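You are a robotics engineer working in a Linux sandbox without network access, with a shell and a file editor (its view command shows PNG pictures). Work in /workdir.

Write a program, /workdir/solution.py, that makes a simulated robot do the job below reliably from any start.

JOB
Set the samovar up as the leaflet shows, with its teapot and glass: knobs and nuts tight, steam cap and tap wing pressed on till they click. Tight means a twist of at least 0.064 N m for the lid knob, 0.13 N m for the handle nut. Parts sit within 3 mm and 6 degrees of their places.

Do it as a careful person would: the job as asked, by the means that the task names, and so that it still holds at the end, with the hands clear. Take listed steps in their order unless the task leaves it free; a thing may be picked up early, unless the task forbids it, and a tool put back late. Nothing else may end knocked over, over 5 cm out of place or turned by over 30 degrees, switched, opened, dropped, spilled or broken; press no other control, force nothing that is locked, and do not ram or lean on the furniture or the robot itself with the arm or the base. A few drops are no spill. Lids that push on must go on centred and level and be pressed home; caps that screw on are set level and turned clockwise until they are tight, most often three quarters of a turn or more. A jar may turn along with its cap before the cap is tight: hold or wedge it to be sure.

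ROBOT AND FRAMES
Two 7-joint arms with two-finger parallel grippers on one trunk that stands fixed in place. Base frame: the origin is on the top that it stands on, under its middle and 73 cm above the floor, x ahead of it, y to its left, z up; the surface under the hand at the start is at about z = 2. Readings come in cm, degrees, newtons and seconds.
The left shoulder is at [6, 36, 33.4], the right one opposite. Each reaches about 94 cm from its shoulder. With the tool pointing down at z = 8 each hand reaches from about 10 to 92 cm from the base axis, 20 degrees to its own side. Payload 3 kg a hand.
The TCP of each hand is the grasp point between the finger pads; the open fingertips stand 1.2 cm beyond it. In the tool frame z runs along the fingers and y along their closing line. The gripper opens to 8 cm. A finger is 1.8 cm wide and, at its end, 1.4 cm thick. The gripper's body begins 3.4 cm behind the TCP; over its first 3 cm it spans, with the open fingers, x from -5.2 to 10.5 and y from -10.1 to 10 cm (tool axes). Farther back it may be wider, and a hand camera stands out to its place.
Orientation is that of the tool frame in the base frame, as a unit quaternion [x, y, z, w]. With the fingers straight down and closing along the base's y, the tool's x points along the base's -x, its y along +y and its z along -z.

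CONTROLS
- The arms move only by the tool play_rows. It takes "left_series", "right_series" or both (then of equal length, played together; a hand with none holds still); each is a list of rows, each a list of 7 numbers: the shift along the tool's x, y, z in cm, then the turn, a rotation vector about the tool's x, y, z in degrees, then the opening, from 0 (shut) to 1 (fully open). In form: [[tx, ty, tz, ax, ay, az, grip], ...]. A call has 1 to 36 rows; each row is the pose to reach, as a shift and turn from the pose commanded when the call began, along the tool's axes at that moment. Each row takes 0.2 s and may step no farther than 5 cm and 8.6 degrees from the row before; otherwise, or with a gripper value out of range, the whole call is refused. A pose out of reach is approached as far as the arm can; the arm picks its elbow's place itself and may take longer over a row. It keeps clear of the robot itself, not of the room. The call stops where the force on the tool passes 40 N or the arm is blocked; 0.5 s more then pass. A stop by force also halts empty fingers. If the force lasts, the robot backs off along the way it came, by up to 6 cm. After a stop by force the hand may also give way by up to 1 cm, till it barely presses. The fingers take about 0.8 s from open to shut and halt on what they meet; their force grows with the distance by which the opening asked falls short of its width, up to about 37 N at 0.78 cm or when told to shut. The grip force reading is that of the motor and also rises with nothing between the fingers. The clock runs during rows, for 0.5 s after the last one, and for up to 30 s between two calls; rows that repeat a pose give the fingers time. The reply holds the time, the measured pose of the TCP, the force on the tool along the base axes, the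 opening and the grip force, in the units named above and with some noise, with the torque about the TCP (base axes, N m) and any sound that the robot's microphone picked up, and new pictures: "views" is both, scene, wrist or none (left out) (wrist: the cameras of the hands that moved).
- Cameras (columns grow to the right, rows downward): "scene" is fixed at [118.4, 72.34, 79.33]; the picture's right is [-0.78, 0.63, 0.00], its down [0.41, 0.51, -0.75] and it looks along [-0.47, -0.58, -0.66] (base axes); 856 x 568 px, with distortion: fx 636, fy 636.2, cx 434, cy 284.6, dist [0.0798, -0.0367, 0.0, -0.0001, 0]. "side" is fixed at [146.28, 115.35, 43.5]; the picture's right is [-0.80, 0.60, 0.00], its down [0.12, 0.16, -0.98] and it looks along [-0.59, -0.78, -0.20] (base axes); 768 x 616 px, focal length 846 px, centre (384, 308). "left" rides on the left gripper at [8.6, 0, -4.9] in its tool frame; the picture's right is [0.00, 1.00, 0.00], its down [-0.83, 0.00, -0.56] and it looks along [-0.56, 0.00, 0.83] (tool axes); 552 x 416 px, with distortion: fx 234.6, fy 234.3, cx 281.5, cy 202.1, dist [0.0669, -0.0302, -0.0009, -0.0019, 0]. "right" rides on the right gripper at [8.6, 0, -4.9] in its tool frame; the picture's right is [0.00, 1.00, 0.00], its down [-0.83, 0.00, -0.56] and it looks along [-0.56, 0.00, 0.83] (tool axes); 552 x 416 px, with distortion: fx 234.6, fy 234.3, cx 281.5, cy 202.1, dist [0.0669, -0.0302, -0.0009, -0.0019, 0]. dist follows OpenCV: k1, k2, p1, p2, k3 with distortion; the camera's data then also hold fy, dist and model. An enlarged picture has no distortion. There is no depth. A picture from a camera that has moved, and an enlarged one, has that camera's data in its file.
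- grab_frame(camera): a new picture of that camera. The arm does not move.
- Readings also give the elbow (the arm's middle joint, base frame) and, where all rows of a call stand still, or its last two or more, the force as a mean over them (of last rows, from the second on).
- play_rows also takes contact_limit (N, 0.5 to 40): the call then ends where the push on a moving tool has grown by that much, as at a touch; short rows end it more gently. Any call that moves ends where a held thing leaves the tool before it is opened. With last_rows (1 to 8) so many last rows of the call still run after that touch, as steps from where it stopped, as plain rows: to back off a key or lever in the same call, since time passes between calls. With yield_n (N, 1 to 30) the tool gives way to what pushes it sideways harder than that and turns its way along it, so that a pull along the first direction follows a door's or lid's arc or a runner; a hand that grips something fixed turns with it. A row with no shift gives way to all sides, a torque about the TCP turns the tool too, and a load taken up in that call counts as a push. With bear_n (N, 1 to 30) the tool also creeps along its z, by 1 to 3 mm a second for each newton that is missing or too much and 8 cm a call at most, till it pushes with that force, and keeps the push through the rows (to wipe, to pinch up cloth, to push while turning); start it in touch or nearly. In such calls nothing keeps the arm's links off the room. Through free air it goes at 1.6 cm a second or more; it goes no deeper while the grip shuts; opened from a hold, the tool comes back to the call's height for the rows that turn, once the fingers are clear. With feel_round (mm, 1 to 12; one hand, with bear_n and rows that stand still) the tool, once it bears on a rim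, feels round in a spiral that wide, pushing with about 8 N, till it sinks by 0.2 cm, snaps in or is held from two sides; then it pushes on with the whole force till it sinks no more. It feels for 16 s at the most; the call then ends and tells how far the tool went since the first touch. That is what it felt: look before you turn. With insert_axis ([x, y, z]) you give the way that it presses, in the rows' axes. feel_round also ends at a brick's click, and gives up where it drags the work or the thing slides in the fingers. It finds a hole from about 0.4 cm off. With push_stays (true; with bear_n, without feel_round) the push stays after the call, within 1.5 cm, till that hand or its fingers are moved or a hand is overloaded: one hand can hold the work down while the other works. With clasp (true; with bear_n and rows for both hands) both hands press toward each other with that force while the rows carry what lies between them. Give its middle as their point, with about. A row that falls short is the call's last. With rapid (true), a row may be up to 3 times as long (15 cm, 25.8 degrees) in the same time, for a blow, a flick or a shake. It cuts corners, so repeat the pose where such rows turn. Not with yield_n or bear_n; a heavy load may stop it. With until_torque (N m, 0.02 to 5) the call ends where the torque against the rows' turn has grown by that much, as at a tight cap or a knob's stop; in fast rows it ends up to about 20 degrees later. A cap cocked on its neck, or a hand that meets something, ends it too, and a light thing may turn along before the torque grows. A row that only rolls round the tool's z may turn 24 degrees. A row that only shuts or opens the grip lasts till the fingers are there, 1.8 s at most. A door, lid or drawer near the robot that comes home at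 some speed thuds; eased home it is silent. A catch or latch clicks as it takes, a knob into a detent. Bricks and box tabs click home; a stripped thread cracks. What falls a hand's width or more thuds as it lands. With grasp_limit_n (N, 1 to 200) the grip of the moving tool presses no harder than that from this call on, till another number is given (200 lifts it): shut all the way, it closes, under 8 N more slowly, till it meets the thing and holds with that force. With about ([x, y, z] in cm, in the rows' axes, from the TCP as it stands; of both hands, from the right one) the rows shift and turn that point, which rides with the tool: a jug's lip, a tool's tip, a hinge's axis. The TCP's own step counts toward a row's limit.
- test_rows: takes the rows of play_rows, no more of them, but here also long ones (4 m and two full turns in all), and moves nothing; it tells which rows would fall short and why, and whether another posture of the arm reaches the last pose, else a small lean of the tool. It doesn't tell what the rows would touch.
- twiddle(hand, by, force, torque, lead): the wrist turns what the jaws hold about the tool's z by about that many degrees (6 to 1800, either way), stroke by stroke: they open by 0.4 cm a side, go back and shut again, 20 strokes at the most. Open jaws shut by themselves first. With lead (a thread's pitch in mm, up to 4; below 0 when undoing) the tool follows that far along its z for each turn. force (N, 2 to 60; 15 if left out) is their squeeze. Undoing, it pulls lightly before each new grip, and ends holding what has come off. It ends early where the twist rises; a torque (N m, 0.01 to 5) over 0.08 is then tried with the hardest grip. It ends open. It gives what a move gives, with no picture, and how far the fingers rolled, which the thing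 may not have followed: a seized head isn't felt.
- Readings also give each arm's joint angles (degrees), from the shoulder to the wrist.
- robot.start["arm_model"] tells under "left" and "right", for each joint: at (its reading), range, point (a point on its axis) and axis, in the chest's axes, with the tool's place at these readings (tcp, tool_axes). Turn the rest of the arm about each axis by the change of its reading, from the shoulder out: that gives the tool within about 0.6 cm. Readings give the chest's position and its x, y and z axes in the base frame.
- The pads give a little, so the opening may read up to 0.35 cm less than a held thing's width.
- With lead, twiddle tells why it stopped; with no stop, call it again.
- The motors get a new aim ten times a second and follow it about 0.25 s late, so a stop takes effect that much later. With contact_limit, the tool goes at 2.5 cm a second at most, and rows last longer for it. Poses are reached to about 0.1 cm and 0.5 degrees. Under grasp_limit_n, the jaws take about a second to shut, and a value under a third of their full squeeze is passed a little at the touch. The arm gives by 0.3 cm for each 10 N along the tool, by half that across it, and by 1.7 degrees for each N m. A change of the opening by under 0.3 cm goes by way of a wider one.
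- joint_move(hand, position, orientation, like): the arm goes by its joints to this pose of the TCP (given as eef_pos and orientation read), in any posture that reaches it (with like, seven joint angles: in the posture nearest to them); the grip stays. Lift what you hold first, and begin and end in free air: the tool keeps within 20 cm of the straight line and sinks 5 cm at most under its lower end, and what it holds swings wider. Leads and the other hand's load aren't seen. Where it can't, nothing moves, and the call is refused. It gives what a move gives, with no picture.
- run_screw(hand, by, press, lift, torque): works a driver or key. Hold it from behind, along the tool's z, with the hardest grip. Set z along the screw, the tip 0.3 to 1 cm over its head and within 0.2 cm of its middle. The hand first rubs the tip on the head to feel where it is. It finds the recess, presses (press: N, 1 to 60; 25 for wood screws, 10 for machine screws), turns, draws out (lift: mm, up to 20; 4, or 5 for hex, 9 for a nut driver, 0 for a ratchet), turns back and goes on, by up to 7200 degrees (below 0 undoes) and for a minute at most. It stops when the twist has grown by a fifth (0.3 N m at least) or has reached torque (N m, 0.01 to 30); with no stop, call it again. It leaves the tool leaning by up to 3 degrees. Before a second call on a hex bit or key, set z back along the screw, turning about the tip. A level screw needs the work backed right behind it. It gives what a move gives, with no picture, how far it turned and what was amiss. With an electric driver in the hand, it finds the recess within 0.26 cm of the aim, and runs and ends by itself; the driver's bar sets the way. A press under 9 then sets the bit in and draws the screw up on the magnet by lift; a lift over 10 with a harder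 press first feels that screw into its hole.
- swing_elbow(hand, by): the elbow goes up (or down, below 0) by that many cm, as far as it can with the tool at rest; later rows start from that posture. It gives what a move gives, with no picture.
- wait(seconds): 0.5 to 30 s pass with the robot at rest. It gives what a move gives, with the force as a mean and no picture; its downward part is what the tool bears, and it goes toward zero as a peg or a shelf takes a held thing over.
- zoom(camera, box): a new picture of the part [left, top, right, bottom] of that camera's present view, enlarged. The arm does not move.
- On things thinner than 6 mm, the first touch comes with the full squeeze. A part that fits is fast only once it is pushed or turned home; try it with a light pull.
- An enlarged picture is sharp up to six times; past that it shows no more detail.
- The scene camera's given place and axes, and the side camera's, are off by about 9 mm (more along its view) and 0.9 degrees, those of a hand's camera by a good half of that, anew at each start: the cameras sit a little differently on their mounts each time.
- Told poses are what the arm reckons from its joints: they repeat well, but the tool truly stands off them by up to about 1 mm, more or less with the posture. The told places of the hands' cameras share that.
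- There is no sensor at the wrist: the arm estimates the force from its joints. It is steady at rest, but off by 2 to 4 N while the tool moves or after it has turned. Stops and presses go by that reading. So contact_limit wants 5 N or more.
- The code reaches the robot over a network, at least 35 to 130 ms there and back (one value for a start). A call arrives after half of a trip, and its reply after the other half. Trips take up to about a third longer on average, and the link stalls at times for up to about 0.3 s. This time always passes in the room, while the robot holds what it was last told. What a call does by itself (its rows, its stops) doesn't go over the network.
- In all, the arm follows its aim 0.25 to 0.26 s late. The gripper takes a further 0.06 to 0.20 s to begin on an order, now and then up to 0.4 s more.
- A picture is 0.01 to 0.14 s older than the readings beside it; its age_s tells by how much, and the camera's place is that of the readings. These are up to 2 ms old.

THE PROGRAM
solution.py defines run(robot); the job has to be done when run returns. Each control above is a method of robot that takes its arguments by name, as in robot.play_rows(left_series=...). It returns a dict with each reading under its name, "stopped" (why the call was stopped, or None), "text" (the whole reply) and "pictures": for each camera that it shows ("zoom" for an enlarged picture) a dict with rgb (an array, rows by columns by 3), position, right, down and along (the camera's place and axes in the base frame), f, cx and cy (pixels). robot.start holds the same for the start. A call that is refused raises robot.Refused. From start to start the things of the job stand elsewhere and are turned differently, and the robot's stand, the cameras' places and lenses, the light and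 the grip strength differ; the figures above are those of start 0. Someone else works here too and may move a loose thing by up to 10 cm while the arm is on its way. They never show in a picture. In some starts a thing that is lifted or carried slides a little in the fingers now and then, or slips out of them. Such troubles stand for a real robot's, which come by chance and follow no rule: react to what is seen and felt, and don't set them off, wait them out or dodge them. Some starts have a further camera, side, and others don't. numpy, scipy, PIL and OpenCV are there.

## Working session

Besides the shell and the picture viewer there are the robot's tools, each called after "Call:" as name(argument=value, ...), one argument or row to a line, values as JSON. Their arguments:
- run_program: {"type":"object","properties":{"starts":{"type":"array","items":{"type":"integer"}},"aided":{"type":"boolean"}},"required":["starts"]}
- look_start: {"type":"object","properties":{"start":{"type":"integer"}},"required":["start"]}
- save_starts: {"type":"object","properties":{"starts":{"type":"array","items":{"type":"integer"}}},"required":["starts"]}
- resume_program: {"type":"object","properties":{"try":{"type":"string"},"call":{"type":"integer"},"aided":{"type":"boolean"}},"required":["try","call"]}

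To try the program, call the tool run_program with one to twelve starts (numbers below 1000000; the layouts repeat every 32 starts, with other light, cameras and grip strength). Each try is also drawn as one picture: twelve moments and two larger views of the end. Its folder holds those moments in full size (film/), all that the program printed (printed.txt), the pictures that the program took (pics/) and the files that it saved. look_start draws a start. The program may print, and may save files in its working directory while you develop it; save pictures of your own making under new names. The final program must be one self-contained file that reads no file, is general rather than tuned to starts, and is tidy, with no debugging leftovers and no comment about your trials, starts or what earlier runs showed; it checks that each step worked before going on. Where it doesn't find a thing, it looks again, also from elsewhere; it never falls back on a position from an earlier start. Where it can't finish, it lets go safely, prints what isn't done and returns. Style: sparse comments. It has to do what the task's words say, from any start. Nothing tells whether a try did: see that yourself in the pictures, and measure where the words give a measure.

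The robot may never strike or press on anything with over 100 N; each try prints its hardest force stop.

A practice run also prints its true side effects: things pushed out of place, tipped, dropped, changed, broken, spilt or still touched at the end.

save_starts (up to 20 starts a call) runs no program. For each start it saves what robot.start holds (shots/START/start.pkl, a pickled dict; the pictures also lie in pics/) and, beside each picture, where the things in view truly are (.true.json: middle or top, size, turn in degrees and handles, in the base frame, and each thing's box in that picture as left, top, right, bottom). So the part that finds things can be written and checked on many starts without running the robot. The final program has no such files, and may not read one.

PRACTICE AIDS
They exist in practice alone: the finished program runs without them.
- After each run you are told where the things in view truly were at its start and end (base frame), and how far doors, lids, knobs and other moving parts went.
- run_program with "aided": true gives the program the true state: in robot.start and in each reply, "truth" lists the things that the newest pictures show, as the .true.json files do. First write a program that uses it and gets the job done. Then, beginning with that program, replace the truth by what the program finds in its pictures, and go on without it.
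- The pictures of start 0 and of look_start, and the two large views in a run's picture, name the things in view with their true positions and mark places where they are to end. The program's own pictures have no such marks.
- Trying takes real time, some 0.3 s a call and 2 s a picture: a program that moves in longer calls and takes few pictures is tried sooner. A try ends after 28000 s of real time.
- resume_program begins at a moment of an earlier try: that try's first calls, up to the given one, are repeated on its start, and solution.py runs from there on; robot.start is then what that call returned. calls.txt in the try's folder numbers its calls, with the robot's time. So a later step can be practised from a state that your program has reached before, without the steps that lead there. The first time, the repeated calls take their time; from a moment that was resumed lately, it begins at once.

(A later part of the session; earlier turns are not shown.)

```bash
cd /workdir; cat src/c_*.py src/d_*.py src/f_*.py
```

```text
# ---------------------------------------------------------------- the samovar's parts

# The body's x runs along the tap, the lid's towards its vent, the teapot's and the holder's towards the handle.
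ROD, TAP, RING, VENT, STUD = 10.2, 10.0, (14.0, 5.82), 4.4, 4.6

SHAPES = {
    "peg mat": Deck(
        Slab(oblong(-16, 16, -10.5, 10.5), 0, 0.8),
        turned((1.5, 0.8), (1.5, 2), at=(2.6, -5.9, 0)),
        *[turned((0.2, 0.8), (0.2, 1.6), at=(6.8, y, 0)) for y in (1.2, 7)]),
    "cup mat": Deck(
        Slab(oblong(-16, 16, -10.5, 10.5), 0, 0.8),
        Lathe([(0.65, 0.8), (1, 0.8), (1, 3), (0.65, 3)], (5.1, -7.3, 0))),
    "body": Deck(
        Slab(oblong(-8, 18, -9.5, 9.5, 3), 0, 0.6),
        Slab(oblong(-4.5, 4.5, -4.5, 4.5), 0.6, 1.8),
        turned((3.9, 1.8), (3.9, 2), (2.55, 3.1), (2.35, 4.3), (3, 5.3), (4.8, 6.4), (6.1, 8), (6.8, 10), (7, 12), (6.9, 14),
               (6.5, 15.2), (5.9, 16.1), (5.9, 16.5), (5.5, 16.5), (5.5, 16.1), (6.4, 14), (6.6, 12), (6.3, 10), (5.6, 8.2),
               (4.4, 7), (3.4, 6.6), (2.57, 6.6), (2.57, 5.8)),
        Lathe([(1.97, 5.8), (2.57, 5.8), (2.57, 8.8), (2.37, 8.8), (1.97, 8.4)]),
        Lathe([(2.22, 0.6), (2.72, 0.6), (2.72, 1.27), (2.42, 1.27), (2.22, 1.07)], (*RING, 0)),
        turned((0.8, 6.7), (1.15, 7), (1.15, 9.8), (0.82, 9.8), (0.65, 9.62), (0.65, 7.4), at=(TAP, 0, 0)),
        Pipe([(6.2, 8.5, 0.65), (9, 8.5, 0.65)]),
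        Pipe([(11, 8.5, 0.55), (11.9, 8.5, 0.55), (12.6, 8.3, 0.55), (13.05, 7.8, 0.55), (13.2, 7.1, 0.55), (13.2, 6, 0.55)]),
        Slab(oblong(-0.7, 0.7, 6.9, 11.1), 11.25, 11.75),
        Slab(oblong(-0.7, 0.7, -11.1, -6.9), 11.25, 11.75),
        *[turned((0.28, 11.75), (0.28, 16.7), (0.2, 16.8), at=(0, y, 0)) for y in (ROD, -ROD)]),
    "tube": Shape(Lathe([(1.65, 0), (1.9, 0), (1.9, 15), (1.65, 15)]), step=0.5),
    "lid": Shape(
        Lathe([(2.2, 0.8), (4.9, 0.8), (4.9, 0), (5.25, 0.3), (5.25, 0.8), (6, 0.8), (6, 1.2), (2.4, 1.2), (2.4, 2.8), (2, 2.8), (2, 1)]),
        turned((0.4, 1.2), (0.4, 1.77), (0.25, 1.9), at=(VENT, 0, 0)),
        *[turned((0.25, 1.2), (0.25, 1.94), (0.14, 2.04), at=(0, y, 0)) for y in (STUD, -STUD)],
        step=0.5),
    "cap": Shape(turned((0.4, 0.7), (0.4, 0), (0.85, 0), (0.85, 1.2), (0.55, 1.5))),
    "knob": Shape(turned((0.3, 0.8), (0.3, 0), (0.7, 0), (0.7, 0.85), (0.95, 1.1), (0.95, 2.1), (0.65, 2.4))),
    "grip": Shape(Lathe([(0.48, 0), (0.9, 0), (1.17, 1.6), (1.17, 2.4), (0.9, 4), (0.48, 4)])),
    "nut": Shape(turned((0.35, 1.1), (0.35, 0), (0.93, 0), (0.93, 1.4), (0.55, 1.8))),
    "spindle": Shape(turned((0.42, 0), (0.6, 0.18), (0.6, 2.1), (0.95, 2.1), (0.95, 3.3), (0.35, 3.3), (0.35, 4), (0.25, 4.1))),
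    "wing": Shape(
        turned((0.4, 0.8), (0.4, 0), (0.95, 0), (0.95, 1.2)),
        Slab([(0.65, 1.2), (1.55, 2.55), (1, 3.55), (0, 4.05), (-1, 3.55), (-1.55, 2.55), (-0.65, 1.2)], -0.25, 0.25, "yzx")),
    "crown": Shape(Lathe([(2, 0), (2.43, 0), (2.43, 1.65), (2.85, 2.9), (2.9, 3.8), (2.55, 3.8), (2.35, 3.6), (2.35, 2.9),
                          (2.05, 1.6), (1.5, 1.6), (1.5, 1.25), (2, 1.25)])),
    "teapot": Shape(
        turned((2.25, 0), (2.25, 0.6), (3.2, 0.9), (4, 2.6), (3.9, 3.7), (2.6, 6.1), (2.6, 7), (2.2, 7), (2.2, 6.1), (3.5, 3.6),
               (3.5, 2.6), (2.9, 1.3), (2.4, 1)),
        Pipe([(3.1, 5.2, 0.4), (5, 5.5, 0.4), (5.9, 5.05, 0.4), (6.2, 4.1, 0.4), (6.05, 2.9, 0.4), (5.4, 2.35, 0.4), (3.6, 2, 0.4)]),
        Pipe([(-3.7, 2.8, 0.8), (-5, 3.45, 0.65), (-5.5, 4.3, 0.55), (-6.15, 6, 0.42)]),
        step=0.5),
    "strainer": Shape(turned((1.85, 0), (2.07, 0.2), (2.07, 4.05), (2.6, 4.05), (2.6, 4.4), (1.97, 4.4), (1.82, 4.25), (1.82, 0.3))),
    "potlid": Shape(turned((1.5, 0), (1.7, 0.2), (1.7, 0.6), (2.5, 0.6), (2.5, 0.9), (1.7, 1.35), (0.55, 1.7), (0.7, 1.9),
                           (0.7, 2.8), (0.4, 3.1))),
    "holder": Shape(
        turned((2.12, 0), (2.12, 3.3), (1.85, 3.15), (1.85, 0.35)),
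        Pipe([(2.1, 2.75, 0.22), (3.3, 3.25, 0.22), (3.85, 3, 0.22), (4.03, 2.2, 0.22), (3.9, 1.4, 0.22), (3.4, 1, 0.22), (2.1, 0.85, 0.22)])),
    "glass": Shape(turned((1.75, 0), (1.78, 2), (1.58, 3.6), (1.62, 4.4), (2.2, 7.2)), clear=True),
}
PAIRS = ("grip", "knob", "nut")
REVERSIBLE = ("tube", "grip")

# The leaflet's steps: the part, its mate, its seat in the mate's frame, how far above the seat it meets the mate,
# the radius and height of the mouth or post that it meets, the ways it may face in the body's frame, and its fastening.
Step = collections.namedtuple("Step", "name mate seat entry mouth facings fastening", defaults=(range(0, 360, 10), None))
STEPS = [
    Step("tube", "body", (0, 0, 5.8), 3.0, (2.3, 3.0)),
    Step("lid", "tube", (0, 0, 9.92), 4.3, (1.9, 5.1), (0,)),
    Step("cap", "lid", (VENT, 0, 1.2), 0.7, (0.5, 0.7), fastening="click"),
    *[Step("knob", "lid", (0, y, 1.2), 0.85, (0.5, 0.85), fastening="thread") for y in (-STUD, STUD)],
    *[Step("grip", "body", (0, y, 11.8), 5.0, (0.5, 5.0)) for y in (-ROD, ROD)],
    *[Step("nut", "body", (0, y, 15.8), 1.0, (0.9, 1.0), fastening="thread") for y in (-ROD, ROD)],
    Step("spindle", "body", (TAP, 0, 7.7), 2.1, (1.0, 2.1)),
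    Step("wing", "spindle", (0, 0, 3.3), 0.8, (0.9, 0.8), (0, 180), "click"),
    Step("crown", "tube", (0, 0, 13.75), 1.25, (1.9, 1.25)),
    Step("teapot", "crown", (0, 0, 2.9), 0.9, (2.7, 0.9), (90,)),
    Step("strainer", "teapot", (0, 0, 2.95), 4.05, (2.4, 4.05)),
    Step("potlid", "strainer", (0, 0, 3.8), 0.6, (2.3, 0.6)),
    Step("holder", "body", (*RING, 0.6), 0.7, (2.6, 0.7), (90,)),
    Step("glass", "holder", (0, 0, 0.35), 2.95, (2.0, 2.95)),
]
# How far above its seat a fastener comes to rest before it is turned or pressed.
PERCH = collections.defaultdict(float, cap=0.15, wing=0.2, knob=0.28, nut=0.66)
TWIST = {"knob": 0.1, "nut": 0.19}
# The fingers reach below the strainer's brim, so it is let go this far above its seat.
LET_GO = collections.defaultdict(float, strainer=0.55)

# One finger in the tool's axes, with the face of its pad at y = 0.
FINGERTIP = [(-0.58, 0.87), (0.9, 0.87), (1.02, 0.78), (1.02, -0.78), (0.9, -0.87), (-0.58, -0.87)]
FINGER = Shape(
    Slab(FINGERTIP, 0, 0.925, "zxy"),
    Slab(FINGERTIP, 0.925, 1.42, "zxy"),
    Slab([(0.78, -0.64), (1.51, -0.64), (2.563, -2.25), (2.563, -4.4), (1.774, -4.4), (1.774, -2.26)], -0.96, 0.96, "yzx"),
    Slab([(1.3, -2.28), (1.774, -2.28), (1.774, -4.4), (1.18, -4.4), (1.18, -2.4)], -0.96, 0.96, "yzx"))
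# ---------------------------------------------------------------- arm kinematics

class Chain:
    """One arm's kinematics. The left arm is the right arm's mirror image."""
    UPPER, FORE, CRANK, WRIST, TOOL = 31.6, 38.4, 8.25, 8.8, 20.7
    # Spheres that fill the arm: link, centre in the link's frame, radius.
    SPHERES = np.array([
        (0, 0, 0, 13, 5.7), (0, 0, 0, 19, 5.7), (0, 1.5, 1, 24, 5.7), (0, 5.2, 4, 27.6, 5.7), (1, 0, 6.5, 0, 5.7), (1, 0, 0, 0, 5.7),
        (1, 0, -6.5, 0, 5.7), (1, -5, -2.5, 5, 5.7), (1, -8.25, 0, 11, 5.7), (1, -8.25, 0, 17, 5.7), (2, 0, 4, -15, 5),
        (2, 0, 3, -8, 4.5), (2, 0, 8, -7, 4.8), (2, 0, 8, 0, 5.4), (3, 0, 0, 0, 5.6), (3, -8.8, 0, -4, 4.8), (3, -8.8, 0, 2, 4.8),
        (3, -8.8, 0, 6, 4.8)])

    def __init__(self, hand, start):
        model = start["arm_model"][hand]
        self.limits = np.array(model["range"], float)
        self.shoulder = np.array(start["chest position"]) + model["point"][0]
        self.sign = np.array([1.0] * 7 if hand == "right" else [-1, 1, -1, 1, -1, 1, -1])

    def frames(self, q):
        """Poses of the upper arm, the elbow, the forearm, the wrist and the tool."""
        R = [rot(axis, turn) for axis, turn in zip("zyzyzyz", np.moveaxis(q * self.sign, -1, 0))]
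        links = [pose(R[0] @ R[1] @ R[2], self.shoulder)]
        for turn, offset in zip(R[3:], ([self.CRANK, 0, self.UPPER], [-self.CRANK, 0, self.FORE], 0 * UP, [-self.WRIST, 0, self.TOOL])):
            links.append(links[-1] @ pose(turn, offset))
        return np.stack(links, -3)

    def tool(self, q):
        return self.frames(q)[..., -1, :, :]

    def spheres(self, q):
        links = self.frames(q)[..., self.SPHERES[:, 0].astype(int), :3, :]
        return dot(links[..., :3], self.SPHERES[:, None, 1:4] * [1, self.sign[0], 1]) + links[..., 3], self.SPHERES[:, 4]

    def follow(self, q, tools):
        """The postures that the arm takes by itself along a path, each the nearest to the one before."""
        path = []
        for tool in np.repeat(tools, 2, 0):
            misses = inv(tool) @ self.tool(q + np.eye(8, 7, -1))
            misses = np.c_[misses[:, :3, 3], rotvec(misses[:, :3, :3]) / 3]
            J = misses[1:] - misses[0]
            q = np.clip(q - J @ np.linalg.solve(J.T @ J + 0.001 * np.eye(6), misses[0]), *self.limits.T)
            path.append(q)
        return np.array(path[1::2])

    def postures(self, T, step):
        """Elbow-up joint angles for poses T at each step of the last joint, and how awkward each is."""
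        rolls = np.arange(*self.limits[6], step)
        R6 = T[:, None, :3, :3] @ rot("z", -rolls * self.sign[6])
        tool, pitch = R6[..., 2], R6[..., 1]
        line = T[:, None, :3, 3] - self.TOOL * tool + self.WRIST * R6[..., 0] - self.shoulder
        d, u = norm(line), unit(line)
        a, b = np.hypot(self.UPPER, self.CRANK), np.hypot(self.FORE, self.CRANK)
        at_wrist = np.arccos(np.clip((b * b + d * d - a * a) / (2 * b * d), -1, 1)) + np.arctan(self.CRANK / self.FORE)
        at_root = np.arccos(np.clip((a * a + d * d - b * b) / (2 * a * d), -1, 1)) + np.arctan(self.CRANK / self.UPPER)
        n = pitch - dot(u, pitch)[..., None] * u
        c = dot(u, pitch) / np.tan(at_wrist) / np.maximum(norm(n), 1e-6)
        m = np.cross(u, unit(n))
        m *= np.where(m[..., 2:] < 0, -1, 1)
        w = np.clip(c, -1, 1)[..., None] * unit(n) + np.sqrt(np.clip(1 - c * c, 0, 1))[..., None] * m
        fore = np.cos(at_wrist)[..., None] * u - np.sin(at_wrist)[..., None] * w
        upper = np.cos(at_root)[..., None] * u + np.sin(at_root)[..., None] * w
        hinge = np.cross(w, u)
        lean = np.where(dot(upper[..., :2], u[..., :2]) < 0, -1, 1)
        swing = np.arctan2(lean * upper[..., 1], lean * upper[..., 0])

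        def between(v0, v1, about):
            return np.arctan2(dot(np.cross(v0, v1), about), dot(v0, v1))

        q = np.degrees(np.stack([swing, lean * np.arccos(np.clip(upper[..., 2], -1, 1)),
                                 between(level(np.degrees(swing) + 90), hinge, upper), at_wrist + at_root,
                                 between(hinge, pitch, fore), between(fore, tool, pitch), 0 * d], -1)) * self.sign
        q[..., 6] = rolls
        room = np.minimum(q - self.limits[:, 0], self.limits[:, 1] - q).min(-1)
        cost = (hinge[..., 2] / 0.5) ** 2 + (q[..., 2] / 120) ** 2 + (q[..., 4] / 90) ** 2 + np.maximum(1 - room / 20, 0)
        cost += np.maximum(1.4 + d - a - b, 0) ** 2
        return q, np.where((d < a + b - 0.15) & (np.abs(c) <= 1) & (room > 4), cost, np.inf)

    def solve(self, T):
        """The most natural posture for each pose, and its cost (infinite where out of reach)."""
        single = T.ndim == 2
        q, cost = self.postures(T.reshape(-1, 4, 4), 0.5 if single else 3.0)
        best = (np.arange(len(q)), cost.argmin(1))
        return (q[best][0], cost[best][0]) if single else (q[best], cost[best])
# ---------------------------------------------------------------- one arm with its hand and camera

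class Trouble(Exception):
    """A step did not work out."""


class Moved(Trouble):
    """The samovar no longer stands where it was measured."""


class Arm:
    def __init__(self, robot, hand):
        self.robot, self.hand, self.readings = robot, hand, dict(robot.start)
        self.chain = Chain(hand, robot.start)
        self.side = 1 if hand == "left" else -1
        self.lens = robot.start["pictures"][hand]
        self.mount = inv(self.tool) @ told_camera(self.lens)
        self.opening = self.gap
        self.load, self.hold, self.clicks = None, None, 0

    def read(self, name):
        return np.array(self.readings[f"{self.hand}_{name}"], float)

    @property
    def tool(self):
        return pose(Rotation.from_quat(self.read("orientation")).as_matrix(), self.read("eef_pos"))

    @property
    def gap(self):
        return float(self.read("finger_gap"))

    @property
    def joints(self):
        return self.read("joint angles")

    @property
    def force(self):
        return self.read("wrist_force")

    def call(self, control, **arguments):
        try:
            reply = getattr(self.robot, control)(**arguments)
        except self.robot.Refused as refusal:
            raise Trouble(f"{control} was refused: {refusal}")
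        self.readings.update(reply)
        self.clicks += any(sound in str(reply.get("heard")) for sound in ("snap", "click"))
        dbg_call(self, control, arguments, reply)  #DBG
        return reply

    def play(self, poses, **options):
        """Goes through the poses, a row each."""
        origin = self.tool
        for first in range(0, len(poses), 36):
            chunk = np.array(poses[first:first + 36])
            steps = inv(origin) @ chunk
            rows = np.c_[steps[:, :3, 3], rotvec(steps[:, :3, :3]), np.full(len(chunk), np.clip(self.opening / 8, 0, 1))]
            reply = self.call("play_rows", **{f"{self.hand}_series": rows.round(4).tolist()}, **options)
            origin = chunk[-1]
            if reply["stopped"]:
                break
        return reply

    def move(self, *goals, step=3.0, **options):
        rows = paced([self.tool, *goals], step)
        return self.play([*rows, rows[-1]], **options)

    def reach(self, *goals, step=3.0):
        """Moves through free air, and makes sure of arriving."""
        trail = np.array([self.tool, *paced([self.tool, *goals], 1.5)])
        for path in (goals, goals[-1:]):
            stop = self.move(*path, step=step)["stopped"]
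            if stop:
                break
            miss = inv(goals[-1]) @ self.tool
            if norm(miss[:3, 3]) < 0.4 and norm(rotvec(miss[:3, :3])) < 1.5:
                return
            note("short", vec(miss), self.read("joint angles"))  #DBG
        if stop and "left the tool" in stop:
            raise Trouble(f"something slipped out of the {self.hand} hand")
        reached = np.abs(trail - self.tool).sum((1, 2)).argmin()
        self.move(*trail[reached::-1][:8], step=1.5)
        raise Trouble(f"the {self.hand} arm was held up")

    def take_posture(self, tool, q):
        """Swings the elbow round to these joint angles, in steps so small that the hand stays put."""
        for like in np.linspace(self.joints, q, 2 + int(np.abs(q - self.joints).max() / 22))[1:]:
            self.call("joint_move", hand=self.hand, position=tool[:3, 3].tolist(), like=like.tolist(),
                      orientation=Rotation.from_matrix(tool[:3, :3]).as_quat().tolist())

    def jaws(self, opening, squeeze=200):
        self.opening = opening
        return self.play([self.tool], grasp_limit_n=squeeze)

    def frames(self, tool, points):
        """Which of the points the camera has in its picture, above the fingers."""
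        x, y, z = apply(inv(tool @ self.mount), points).T
        return (np.abs(x) < 1.05 * z) & (y > -0.8 * z) & (y < 0.3 * z)

    def picture(self, points, margin):
        """An enlarged picture that frames the points."""
        lens, size = self.lens, np.array(self.lens["rgb"].shape[1::-1], float)
        points = (np.reshape(points, (-1, 1, 3)) + margin * np.r_[np.eye(3), -np.eye(3)]).reshape(-1, 3)
        rays = apply(inv(self.tool @ self.mount), points)
        rays = np.clip(rays[:, :2] / np.maximum(rays[:, 2:], 0.1), -1.2, 1.2)
        bulge = np.polyval([*lens["dist"][1::-1], 1], dot(rays, rays))
        uv = np.clip(rays * bulge[:, None] * lens["f"] + [lens["cx"], lens["cy"]], 0, size)
        half = size / 2 * np.clip(((np.ptp(uv, axis=0) + 8) / size).max(), 1 / 6, 1)
        middle = np.clip((uv.min(0) + uv.max(0)) / 2, half, size - half)
        if half[0] > 0.45 * size[0]:
            return self.call("grab_frame", camera=self.hand)["pictures"][self.hand]
        return self.call("zoom", camera=self.hand, box=np.r_[middle - half, middle + half].round(2).tolist())["pictures"]["zoom"]

    def view(self, points, margin=0.5):
        view = View(self.picture(points, margin), self.tool @ self.mount)
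        view.arm, view.tool, view.fingers = self, self.tool, fingers(self.tool, self.gap)
        view.fingers += [(self.load.shape, self.tool @ self.hold)] if self.load else []
        dbg_view(view)  #DBG
        return view

    def calibrate(self):
        """Finds how the camera sits on its mount from how it sees the fingers."""
        support = 0.0
        for opening, spread in ((8.0, 1.1), (8.0, 0.3), (3.0, 0.0)):
            if abs(self.gap - opening) > 0.1:
                self.jaws(opening)
            pair = fingers(np.eye(4), self.gap)
            clouds = [apply(self.tool @ place, FINGER.cloud) for _, place in pair]
            pictures = [self.picture(clouds, 9)] if spread > 1 else [self.picture(cloud, 0.2 + spread) for cloud in clouds]
            views = [View(picture, self.mount) for picture in pictures]
            starts = pose(p=np.unique(spread * grid(*[[-1, 0, 1]] * 3), axis=0))
            seen, _ = best_of(fit(pair, T, views, freedom(0.1 + spread / 3), 0.2 + spread * 0.7, rounds=2) for T in starts)
            seen, support = fit(pair, seen, views, freedom(0.15, 0.5), 0.3)
            self.mount = inv(seen) @ self.mount
        return support > 0.42


def between(a, b, t):
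    turn = Rotation.from_rotvec(np.multiply.outer(t, rotvec(a[:3, :3].T @ b[:3, :3])), degrees=True)
    return pose(a[:3, :3] @ turn.as_matrix(), a[:3, 3] + np.multiply.outer(t, b[:3, 3] - a[:3, 3]))


def paced(poses, step, turn=8.2):
    """Rows along a chain of poses that start and end gently."""
    poses = np.array(poses)
    legs = inv(poses[:-1]) @ poses[1:]
    lengths = np.maximum(norm(legs[:, :3, 3]) / step, norm(rotvec(legs[:, :3, :3])) / turn) + 1e-6
    ends = np.cumsum(lengths)
    weights = np.r_[0.5, np.ones(int(ends[-1])), 0.5]
    marks = np.cumsum(weights) / weights.sum() * ends[-1]
    legs = np.minimum(np.searchsorted(ends, marks), len(ends) - 1)
    return [between(poses[i], poses[i + 1], 1 - (ends[i] - s) / lengths[i]) for i, s in zip(legs, marks)]


def backed(tool, distance):
    return tool @ pose(p=(0, 0, -distance))
```

```bash
cd /workdir; cat src/g_*.py src/h_*.py
```

```text
# ---------------------------------------------------------------- what stands where

TABLE, MAT = 2.0, 2.8
CORNERS = grid([0, 1], [0, 1], [0, 1])


class Thing:
    def __init__(self, name, T):
        self.name, self.shape, self.T = name, SHAPES[name], T
        self.fitted, self.fast, self.credit = False, False, 0.0

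    @property
    def middle(self):
        return apply(self.T, self.shape.middle)

    @property
    def cloud(self):
        return apply(self.T, self.shape.cloud)

    @property
    def tilt(self):
        return tilt(self.T)

    @property
    def loose(self):
        return not self.fitted and not isinstance(self.shape, Deck)

    def turn(self, R):
        self.T = pose(R @ self.T[:3, :3], self.middle - R @ self.T[:3, :3] @ self.shape.middle)


class Scene:
    def __init__(self):
        self.things, self.wall, self.mishaps = [], -55.0, []

    def named(self, name):
        return [t for t in self.things if t.name == name]

    def lacks(self, name):
        return 1 + (name in PAIRS) - len(self.named(name))

    def taken(self, thing):
        """Whether a known thing fills the room that this one would need."""
        P = thing.middle + 0.5 * (thing.cloud - thing.middle)
        return any(t.shape.wraps(apply(inv(t.T), P)).mean() > 0.2 for t in self.things)

    def ground(self, P):
        height = np.full(np.shape(P)[:-1], TABLE)
        for thing in self.things:
            if isinstance(thing.shape, Deck):
                height[thing.shape.covers(apply(inv(thing.T), P))] = TABLE + thing.shape.sheet.high
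        return height

    def room(self, P):
        """How far points stay from the wall, the window sill and the strip where the leaflet stands."""
        x, y, z = np.moveaxis(P, -1, 0)
        sill = np.max([75 - x, y - self.wall - 7, np.abs(z - 23.5) - 2], 0)
        leaflet = np.max([0.9 * (x - 41) + 0.43 * (z - TABLE), z - 31, 20 - x, -20 - y], 0)
        return np.min([y - self.wall, sill, leaflet], 0)

    def settle(self, thing):
        """Rests a measured pose on the ground."""
        floor = self.ground(thing.cloud[thing.shape.cloud[:, 2] < 0.05])
        if thing.name in REVERSIBLE and thing.tilt > 120:
            thing.turn(rot(thing.T[:3, 1], 180))
            return self.settle(thing)
        if thing.tilt < (2 + 15 / thing.shape.radius if np.ptp(floor) == 0 else 2.5):
            thing.turn(align(thing.T[:3, 2], UP))
        drop = (thing.cloud[:, 2] - self.ground(thing.cloud)).min()
        if abs(drop) < (0.5 if thing.tilt < 0.1 else 0.15):
            thing.T = shifted(thing.T, -drop * UP)

    def drop(self, thing):
        """Gives a thing that was let go the pose it will most likely come to."""
        if min(thing.tilt, 180 - thing.tilt) < 30:
            thing.turn(align(thing.T[:3, 2], UP * np.sign(90 - thing.tilt)))
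        self.settle(thing)

    def free_spots(self, thing, near):
        """Places within easy reach that have level ground and the most room about them."""
        left, right = sorted(t.T[1, 3] for t in self.things if "mat" in t.name)
        spots = grid(np.arange(47, 78), np.arange(left - 10, right + 12), [0])
        heights = self.ground(spots[:, None] + (thing.shape.radius + 0.5 if thing.tilt > 30 else thing.shape.foot + 0.7) * level(np.arange(0, 360, 30.0)))
        spots[:, 2] = heights[:, 0]
        P = self.obstacles(thing).tops
        P = P[P[:, 2] > MAT + 0.1][::2]
        room = (norm(spots[:, None, :2] - P[:, :2]) - 0.3 * np.minimum(P[:, 2] - TABLE, 15)).min(1)
        merit = np.minimum(room, thing.shape.radius + 7) - norm(spots - near) / 20 - np.maximum(spots[:, 0] - 70, 0) / 3
        on_tray = SHAPES["body"].covers(apply(inv(self.named("body")[0].T), spots))
        merit[(np.ptp(heights, axis=1) > 0) | on_tray | (room < thing.shape.high[1] - 0.5)] = -np.inf
        found = []
        while len(found) < 4 and np.isfinite(merit.max()):
            found.append(spots[merit.argmax()])
            merit[norm(spots - found[-1]) < 10] = -np.inf
        return found

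    def others(self, *but):
        return [(t.shape, t.T) for t in self.things if t not in but]

    def obstacles(self, *but):
        unseen = grid(range(45, 90, 3), range(-50, 55, 3), [20])
        return Obstacles(self, np.vstack([t.cloud for t in self.things if t not in but] + [unseen] * self.lacks("body")))


def hand_boxes(gap, sweep=0.0, wider=0.0):
    """The hand as boxes in the tool's axes (low corners, high corners) while it backs off by sweep and opens wider."""
    g, w = gap / 2, (gap + wider) / 2
    finger = [(0.9, g, w + 1.45, -0.65, 1.2), (1, g + 0.8, w + 2.1, -1.5, -0.65), (1, g + 1.15, w + 2.6, -3.4, -1.5)]
    boxes = [(-x, min(s * y0, s * y1), z0, x, max(s * y0, s * y1), z1) for x, y0, y1, z0, z1 in finger for s in (1, -1)]
    boxes += [(-2.1, -10.1, -5, 2.1, 10.1, -3.4), (-3, -10.1, -11, 3, 10.1, -5), (-5.2, -1.7, -8.1, 0, 1.7, -4.4),
              (7.6, -1.3, -8.3, 10.2, 1.3, -4.9), (0, -1.3, -10, 11, 1.3, -6), (-4.5, -4.5, -16, 4.5, 8.8, -11)]
    return np.array(boxes)[:, :3] - UP * sweep, np.array(boxes)[:, 3:]


def box_corners(T, boxes):
    low, high = boxes
    corners = (low[:, None] + CORNERS * (high - low)[:, None]).reshape(-1, 3)
    return corners @ T[..., :3, :3].swapaxes(-1, -2) + T[..., None, :3, 3]


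def box_gap(P, boxes):
    low, high = boxes
    return norm(np.maximum(np.maximum(low - P[:, None], P[:, None] - high), 0)).min(initial=5.0)


class Obstacles:
    def __init__(self, scene, points):
        self.scene, self.points, self.tree = scene, points, cKDTree(points)
        order = np.argsort(-points[:, 2])
        self.tops = points[order[np.unique(np.round(points[order, :2] / 0.5) @ [1000, 1], return_index=True)[1]]]
        self.coarse = cKDTree(points[order[np.unique(np.round(points[order] / 1.2) @ [1e6, 1000, 1], return_index=True)[1]]])

    def above_ground(self, T, boxes):
        P = box_corners(T, boxes)
        return (P[..., 2] - self.scene.ground(P)).min(-1)

    def room(self, T, boxes):
        return self.scene.room(box_corners(T, boxes)).min(-1)

    def hand_gap(self, tool, boxes):
        P = apply(inv(tool), self.points[self.tree.query_ball_point(apply(tool, [2, 0, -8]), 19)])
        return min(box_gap(P[((P > boxes[0].min(0) - 1.5) & (P < boxes[1].max(0) + 1.5)).all(1)], boxes), self.room(tool, boxes))

    def arm_gap(self, arm, q):
        centres, radii = arm.chain.spheres(q)
        gaps = [self.coarse.query(centres, distance_upper_bound=10)[0], centres[..., 2] - MAT, self.scene.room(centres) - 1]
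        return (np.min(gaps, 0) - radii).min(-1)

    def leeway(self, arm, tool, q):
        return np.minimum(self.arm_gap(arm, q), self.room(tool, hand_boxes(8)))

    def posture(self, arm, tool):
        """The joint angles that reach a pose with the least strain and the most room, and how awkward they are."""
        q, cost = (a[0] for a in arm.chain.postures(tool[None], 2.0))
        for some in ([cost.argmin()], np.argsort(cost)[:40]):
            room = self.arm_gap(arm, q[some])
            if room[0] > 4 or np.isinf(cost.min()):
                break
        cost = cost[some] + np.where(room > 0.6, 3 / np.clip(room, 0.6, 4) - 0.75, np.inf)
        return q[some][cost.argmin()], cost.min()

    def rise(self, T, boxes, margin):
        """How far boxes at T must go up to pass over everything."""
        corners = box_corners(T, boxes)[:, :2]
        P = self.tops[((self.tops[:, :2] > corners.min(0) - 2 * margin) & (self.tops[:, :2] < corners.max(0) + 2 * margin)).all(1)]
        P, down = apply(inv(T), P)[:, None], -T[2, :3] + 1e-9
        t0, t1 = (boxes[0] - margin - P) / down, (boxes[1] + margin - P) / down
        enter, leave = np.minimum(t0, t1).max(-1), np.maximum(t0, t1).min(-1)
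        return leave[enter < leave].max(initial=margin - self.above_ground(T, boxes))

    def headroom(self, arm, tool, margin):
        """How far the hand and its load must go up from this pose to pass over everything."""
        rise = self.rise(tool, hand_boxes(max(arm.gap, arm.opening)), margin)
        if arm.load:
            rise = max(rise, self.rise(tool @ arm.hold, np.swapaxes(arm.load.shape.boxes, 0, 1), margin))
        return rise
# ---------------------------------------------------------------- routes and grasps

def attitude(arm, tool):
    """A tool pose as position, turn about the upright (within the wrist's range) and lean."""
    lean = align(-UP, tool[:3, 2])
    middle = heading(tool[:3, 3] - 20 * tool[:3, 2] - arm.chain.shoulder) - 45 * arm.side
    turn = heading((lean.T @ tool[:3, :3] @ DOWN)[:, 0])
    return np.r_[tool[:3, 3], middle + wrap(turn - middle), rotvec(lean)]


def from_attitude(a):
    return pose(Rotation.from_rotvec(a[..., 4:], degrees=True).as_matrix() @ rot("z", a[..., 3]) @ DOWN, a[..., :3])


def route(arm, goal, posture, obstacles):
    """A way to the goal over whatever stands between: two legs, and the joint angles to take between them."""
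    a, b = attitude(arm, arm.tool), attitude(arm, goal)
    t = np.linspace(0, 1, 2 + int(max(norm(b[:2] - a[:2]) / 1.5, norm(b[3:] - a[3:]) / 9)))
    inward = unit((arm.chain.shoulder * [1, 0.5, 0] - (a[:3] + b[:3]) / 2) * [1, 1, 0])
    usual = 1.0 if len(t) < 10 else 2.5
    wanted = min(2.3, *obstacles.leeway(arm, np.array([arm.tool, goal]), np.array([arm.joints, posture]))) - 0.3
    ramp, options = np.linspace(0, 1, 6), []
    for margin, bow, extra in ((usual, 0, 0), (usual, 8, 0), (usual, 0, 7), (2, 18, 0), (2, 12, 10), (1, 0, 0), (1, 8, 16), (1, -8, 0)):
        way = a + t[:, None] * (b - a)
        way[:, :3] += np.sin(np.pi * t)[:, None] * (bow * inward + extra * UP)
        floor = way[:, 2] + np.maximum([obstacles.headroom(arm, T, margin) for T in from_attitude(way)], 0)
        way[:, 2] = np.minimum(np.maximum.accumulate(floor), np.maximum.accumulate(floor[::-1])[::-1])
        top = from_attitude(way)
        tools = np.r_[between(arm.tool, top[0], ramp[:-1]), top, between(top[-1], goal, ramp[1:])]
        q = np.array([arm.chain.follow(arm.joints, tools), arm.chain.follow(posture, tools[::-1])[::-1]])
        misses = norm((arm.chain.tool(q) - tools) @ [10, 0, 0, 1])
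        before, after = np.maximum(wanted - obstacles.leeway(arm, tools, q), 0) + 0.3 * np.maximum(misses - 0.5, 0)
        faults = np.maximum(np.maximum.accumulate(before), np.maximum.accumulate(after[::-1])[::-1])
        k = 5 + np.argmin((faults + norm(q[0] - q[1]) / 1000)[5:-5])
        options.append((faults[k], len(options), tools[:k + 1], q[:, k], tools[k + 1:]))
        if faults[k] == 0:
            break
    if min(options)[0] > 0: note("route fault", min(options)[0])  #DBG
    return min(options)[2:]


# For each part, the bands that may be held, the best first: the width between the pads, the height on the axis,
# and how far beyond the TCP that point may lie.
HOLDS = {
    "tube": [(3.8, 13.5, (0.3, 0.7)), (3.8, 11, (0.3,)), (3.8, 7.5, (0.3,))],
    "lid": [(4.8, 2.3, (0.55, 0.85))],
    "cap": [(1.7, 0.85, (0.6, 0.9, 1.1))],
    "knob": [(1.9, 1.6, (0.6, 0.9, 1.05))],
    "grip": [(2.34, 2.1, (0.3, 0.7, 0.9))],
    "nut": [(1.86, 0.9, (0.55, 0.9, 1.05))],
    "spindle": [(1.9, 2.85, (0.6, 0.9, 1.05))],
    "wing": [(3.1, 2.55, (0.2, 0.6)), (0.5, 2.4, (0.2, 0.6)), (1.9, 0.8, (0.6, 0.9, 1.05))],
    "crown": [(5.8, 3.35, (0.3, 0.7)), (4.86, 0.9, (0.3, 0.7))],
    "teapot": [(5.2, 6.55, (0.7, 1.0))],
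    "strainer": [(5.2, 4.22, (0.65,)), (4.14, 2.2, (0.3,)), (4.14, 1, (0.3,))],
    "potlid": [(1.4, 2.35, (0.45, 0.8)), (5, 0.75, (0.6, 0.9))],
    "holder": [(4.24, 2.45, (0.3, 0.7)), (4.24, 1, (0.3,))],
    "glass": [(4.4, 7, (0.3, 0.7)), (3.55, 1.5, (0.3, 0.7))],
}


class Grasp:
    """A tool pose in the part's frame that closes across its axis and leans from it by the pitch."""

    def __init__(self, tool, width, pitch, cost):
        self.tool, self.width, self.pitch, self.cost = tool, width, pitch, cost
        self.opening = min(width + 1.4, 8.0)


def grasps(name, T, pitches, bands=9):
    side = np.cross(UP, T[:3, 2]) @ T[:3, :3]
    found = []
    for rank, (width, height, depths) in enumerate(HOLDS[name][:bands]):
        turns = np.arange(0, 360, 10) + (heading(side) if tilt(T) > 45 else 0)
        if name == "wing" and rank < 2:
            turns = np.array([0, 180]) + 90 * rank
        for (k, depth), pitch in itertools.product(enumerate(depths), pitches):
            tools = backed(pose(rot("z", turns) @ DOWN @ rot("y", pitch), UP * height), depth)
            found += [Grasp(tool, width, pitch, 1.2 * rank + 0.5 * k + abs(pitch) / 25) for tool in tools]
    return found


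Plan = collections.namedtuple("Plan", "cost thing arm grasp goal final")


def cheapest(plans):
    return min(filter(None, plans), key=lambda plan: plan.cost, default=None)


def remembered(method):
    """Keeps a planner's answers for arguments that are all but the same."""
    @functools.wraps(method)
    def recall(self, *arguments):
        key = method, *((a.round(2) + 0).tobytes() if isinstance(a, np.ndarray) else a for a in arguments)
            self.known[key] = method(self, *arguments)
    return recall


class Planner:
    """Picks the arm, the grasp and the goal that leave the most room for moving one thing."""

    def __init__(self, scene, arms, thing, *ignored):
        self.scene, self.arms, self.thing = scene, arms, thing
        self.obstacles = scene.obstacles(thing, *ignored)
        self.known = {}

    @remembered
    def hand_cost(self, tool, opening, way_in):
        obstacles, boxes = self.obstacles, hand_boxes(opening, way_in)
        gap = obstacles.hand_gap(tool, boxes) if obstacles.above_ground(tool, boxes) > 0.05 else 0
        if gap < 0.1 or obstacles.rise(backed(tool, way_in), hand_boxes(opening), 0.05) > 0:
            return np.inf
        return 0.4 / min(gap, 1.5)

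    @remembered
    def cost(self, arm, tool, opening, way_in):
        """How awkward it is to come straight down, and then so far along the fingers, to this pose."""
        cost = self.hand_cost(tool, opening, way_in)
        if np.isfinite(cost):
            cost += self.obstacles.posture(arm, tool)[1]
        if np.isfinite(cost) and way_in:
            cost += 0.3 * self.obstacles.posture(arm, shifted(backed(tool, way_in), UP))[1]
        for hand, failed in self.scene.mishaps:
            change = inv(failed) @ tool
            cost += (hand == arm.hand) * 2 * np.exp(-norm(np.r_[change[:3, 3] / 3, rotvec(change[:3, :3]) / 40]) ** 2)
        return cost

    @remembered
    def fits(self, tool, width):
        return box_gap(apply(inv(tool), self.thing.shape.cloud), hand_boxes(width + 0.5, 6, 1.1)) > 0.08

    def delivery(self, arm, grasp, goals, turn=0.0, bound=np.inf, extra=None):
        """The cheapest of the (penalty, pose) goals for a grasp, as its cost and pose."""
        best = (bound, None)
        for penalty, goal in goals(grasp):
            if penalty + 0.25 < best[0]:
                tool = goal @ grasp.tool
                cost = penalty + self.cost(arm, tool, grasp.width + 0.8, 0)
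                if cost < best[0]:
                    cost += abs(attitude(arm, tool)[3] - turn) / 900 + (extra(self, arm, tool) if extra else 0)
                    best = min(best, (cost, goal), key=lambda option: option[0])
        return best

    def best(self, T, choices, goals, bound, extra=None):
        """The cheapest plan that takes the thing from pose T to one of the goals."""
        tools, best = T @ np.array([g.tool for g in choices]), None
        able = np.flatnonzero(self.obstacles.above_ground(tools, hand_boxes(1)) > 0)
        ranked = [(choices[i].cost + strain, arm, choices[i]) for arm in self.arms if len(able)
                  for i, strain in zip(able, arm.chain.solve(tools[able])[1]) if np.isfinite(strain)]
        for least, arm, grasp in sorted(ranked, key=lambda r: r[0]):
            if least + 0.6 > bound:
                break
            tool = T @ grasp.tool
            taking = grasp.cost + self.cost(arm, tool, grasp.opening, 6)
            if taking + 0.3 < bound and self.fits(grasp.tool, grasp.width):
                turn = attitude(arm, tool)[3]
                taking += abs(turn - attitude(arm, arm.tool)[3]) / 900
                cost, goal = self.delivery(arm, grasp, goals, turn, bound - taking, extra)
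                if goal is not None:
                    best = Plan(taking + cost, self.thing, arm, grasp, goal, bool(extra))
                    bound = 0.96 * best.cost
        return best

    def spots(self):
        return self.scene.free_spots(self.thing, (self.thing.middle + self.scene.named("body")[0].middle) / 2)

    def rests(self, grasp, banned=()):
        """Goals on free spots: upright, or so nearly that the thing stands up by itself, or else lying."""
        shape = self.thing.shape
        tipping = np.degrees(np.arctan2(shape.foot, 0.6 * shape.height))
        for slant, penalty in ((0, 0), (6, 1), (12, 2), (18, 4), (90, 9), (100, 10), (180, 18)):
            lean = grasp.pitch - np.copysign(slant, grasp.pitch)
            if abs(lean) <= 65 and not 0.6 * tipping < slant < 90:
                Rs = rot("z", np.arange(0, 360, 45.0)) @ DOWN @ rot("y", lean) @ grasp.tool[:3, :3].T
                offsets = Rs @ shape.middle * [1, 1, 0] + UP * (shape.cloud @ Rs[0, 2]).min()
                for rank, spot in enumerate(self.spots):
                    for goal in pose(Rs, spot - offsets):
                        shunned = sum(3 * np.exp(-norm((goal - T)[:3] * [1, 1, 1, 0.2]).sum() / 2) for T in banned)
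                        yield penalty + 0.3 * rank + (slant > 45) * (1 + goal[0, 2]) + shunned, goal

    def aside(self, T, banned=()):
        """The cheapest plan that takes the thing from pose T to a free spot."""
        ends = [T, T @ pose(DOWN, UP * self.thing.shape.height)][:1 + (self.thing.name in REVERSIBLE and tilt(T) > 45)]
        plans = []
        for end in ends:
            pitches = [p for p in np.arange(-180, 181, 7.5) if abs(abs(p) - tilt(end)) < 55]
            plan = self.best(end, grasps(self.thing.name, end, pitches), functools.partial(self.rests, banned=banned), 40)
            if plan:
                grasp = Grasp(inv(T) @ end @ plan.grasp.tool, plan.grasp.width, plan.grasp.pitch, 0)
                plans.append(plan._replace(grasp=grasp, goal=plan.goal @ inv(end) @ T))
        return cheapest(plans)

    def towards(self, T, direct, stages=2):
        """The first move of a series that takes the thing from pose T to its seat by way of so many free spots at most."""
        plan, banned = direct(self, T) if tilt(T) < 25 else None, []
        while stages and len(banned) < 2 + 2 * stages and not (plan and plan.cost < 6):
            first = self.aside(T, banned)
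            if not first or plan and first.cost + 2 > plan.cost:
                break
            rested = Thing(self.thing.name, first.goal)
            self.scene.drop(rested)
            then = self.towards(rested.T, direct, (stages - 1) * (rested.tilt > 25))
            if then:
                return cheapest([plan, first._replace(cost=first.cost + then.cost + 1)])
            banned.append(first.goal)
        return plan

    @remembered
    def swing(self, arm, tool):
        """How far the opened hand can roll back and forth about a screwed part."""
        turns = np.arange(-140, 141, 5.0)
        tools = tool @ pose(rot("z", turns))
        q, strain = arm.chain.solve(tools)
        ends = []
        for way in (-1, 1):
            i = middle = len(turns) // 2
            while 0 < i < 2 * middle and strain[i + way] < strain[middle] + 0.4 and np.abs(q[i + way] - q[i]).max() < 60:
                if self.hand_cost(tools[i + way], 2.95, 0) > 1.3:
                    break
                i += way
            ends.append(turns[i])
        return ends
```

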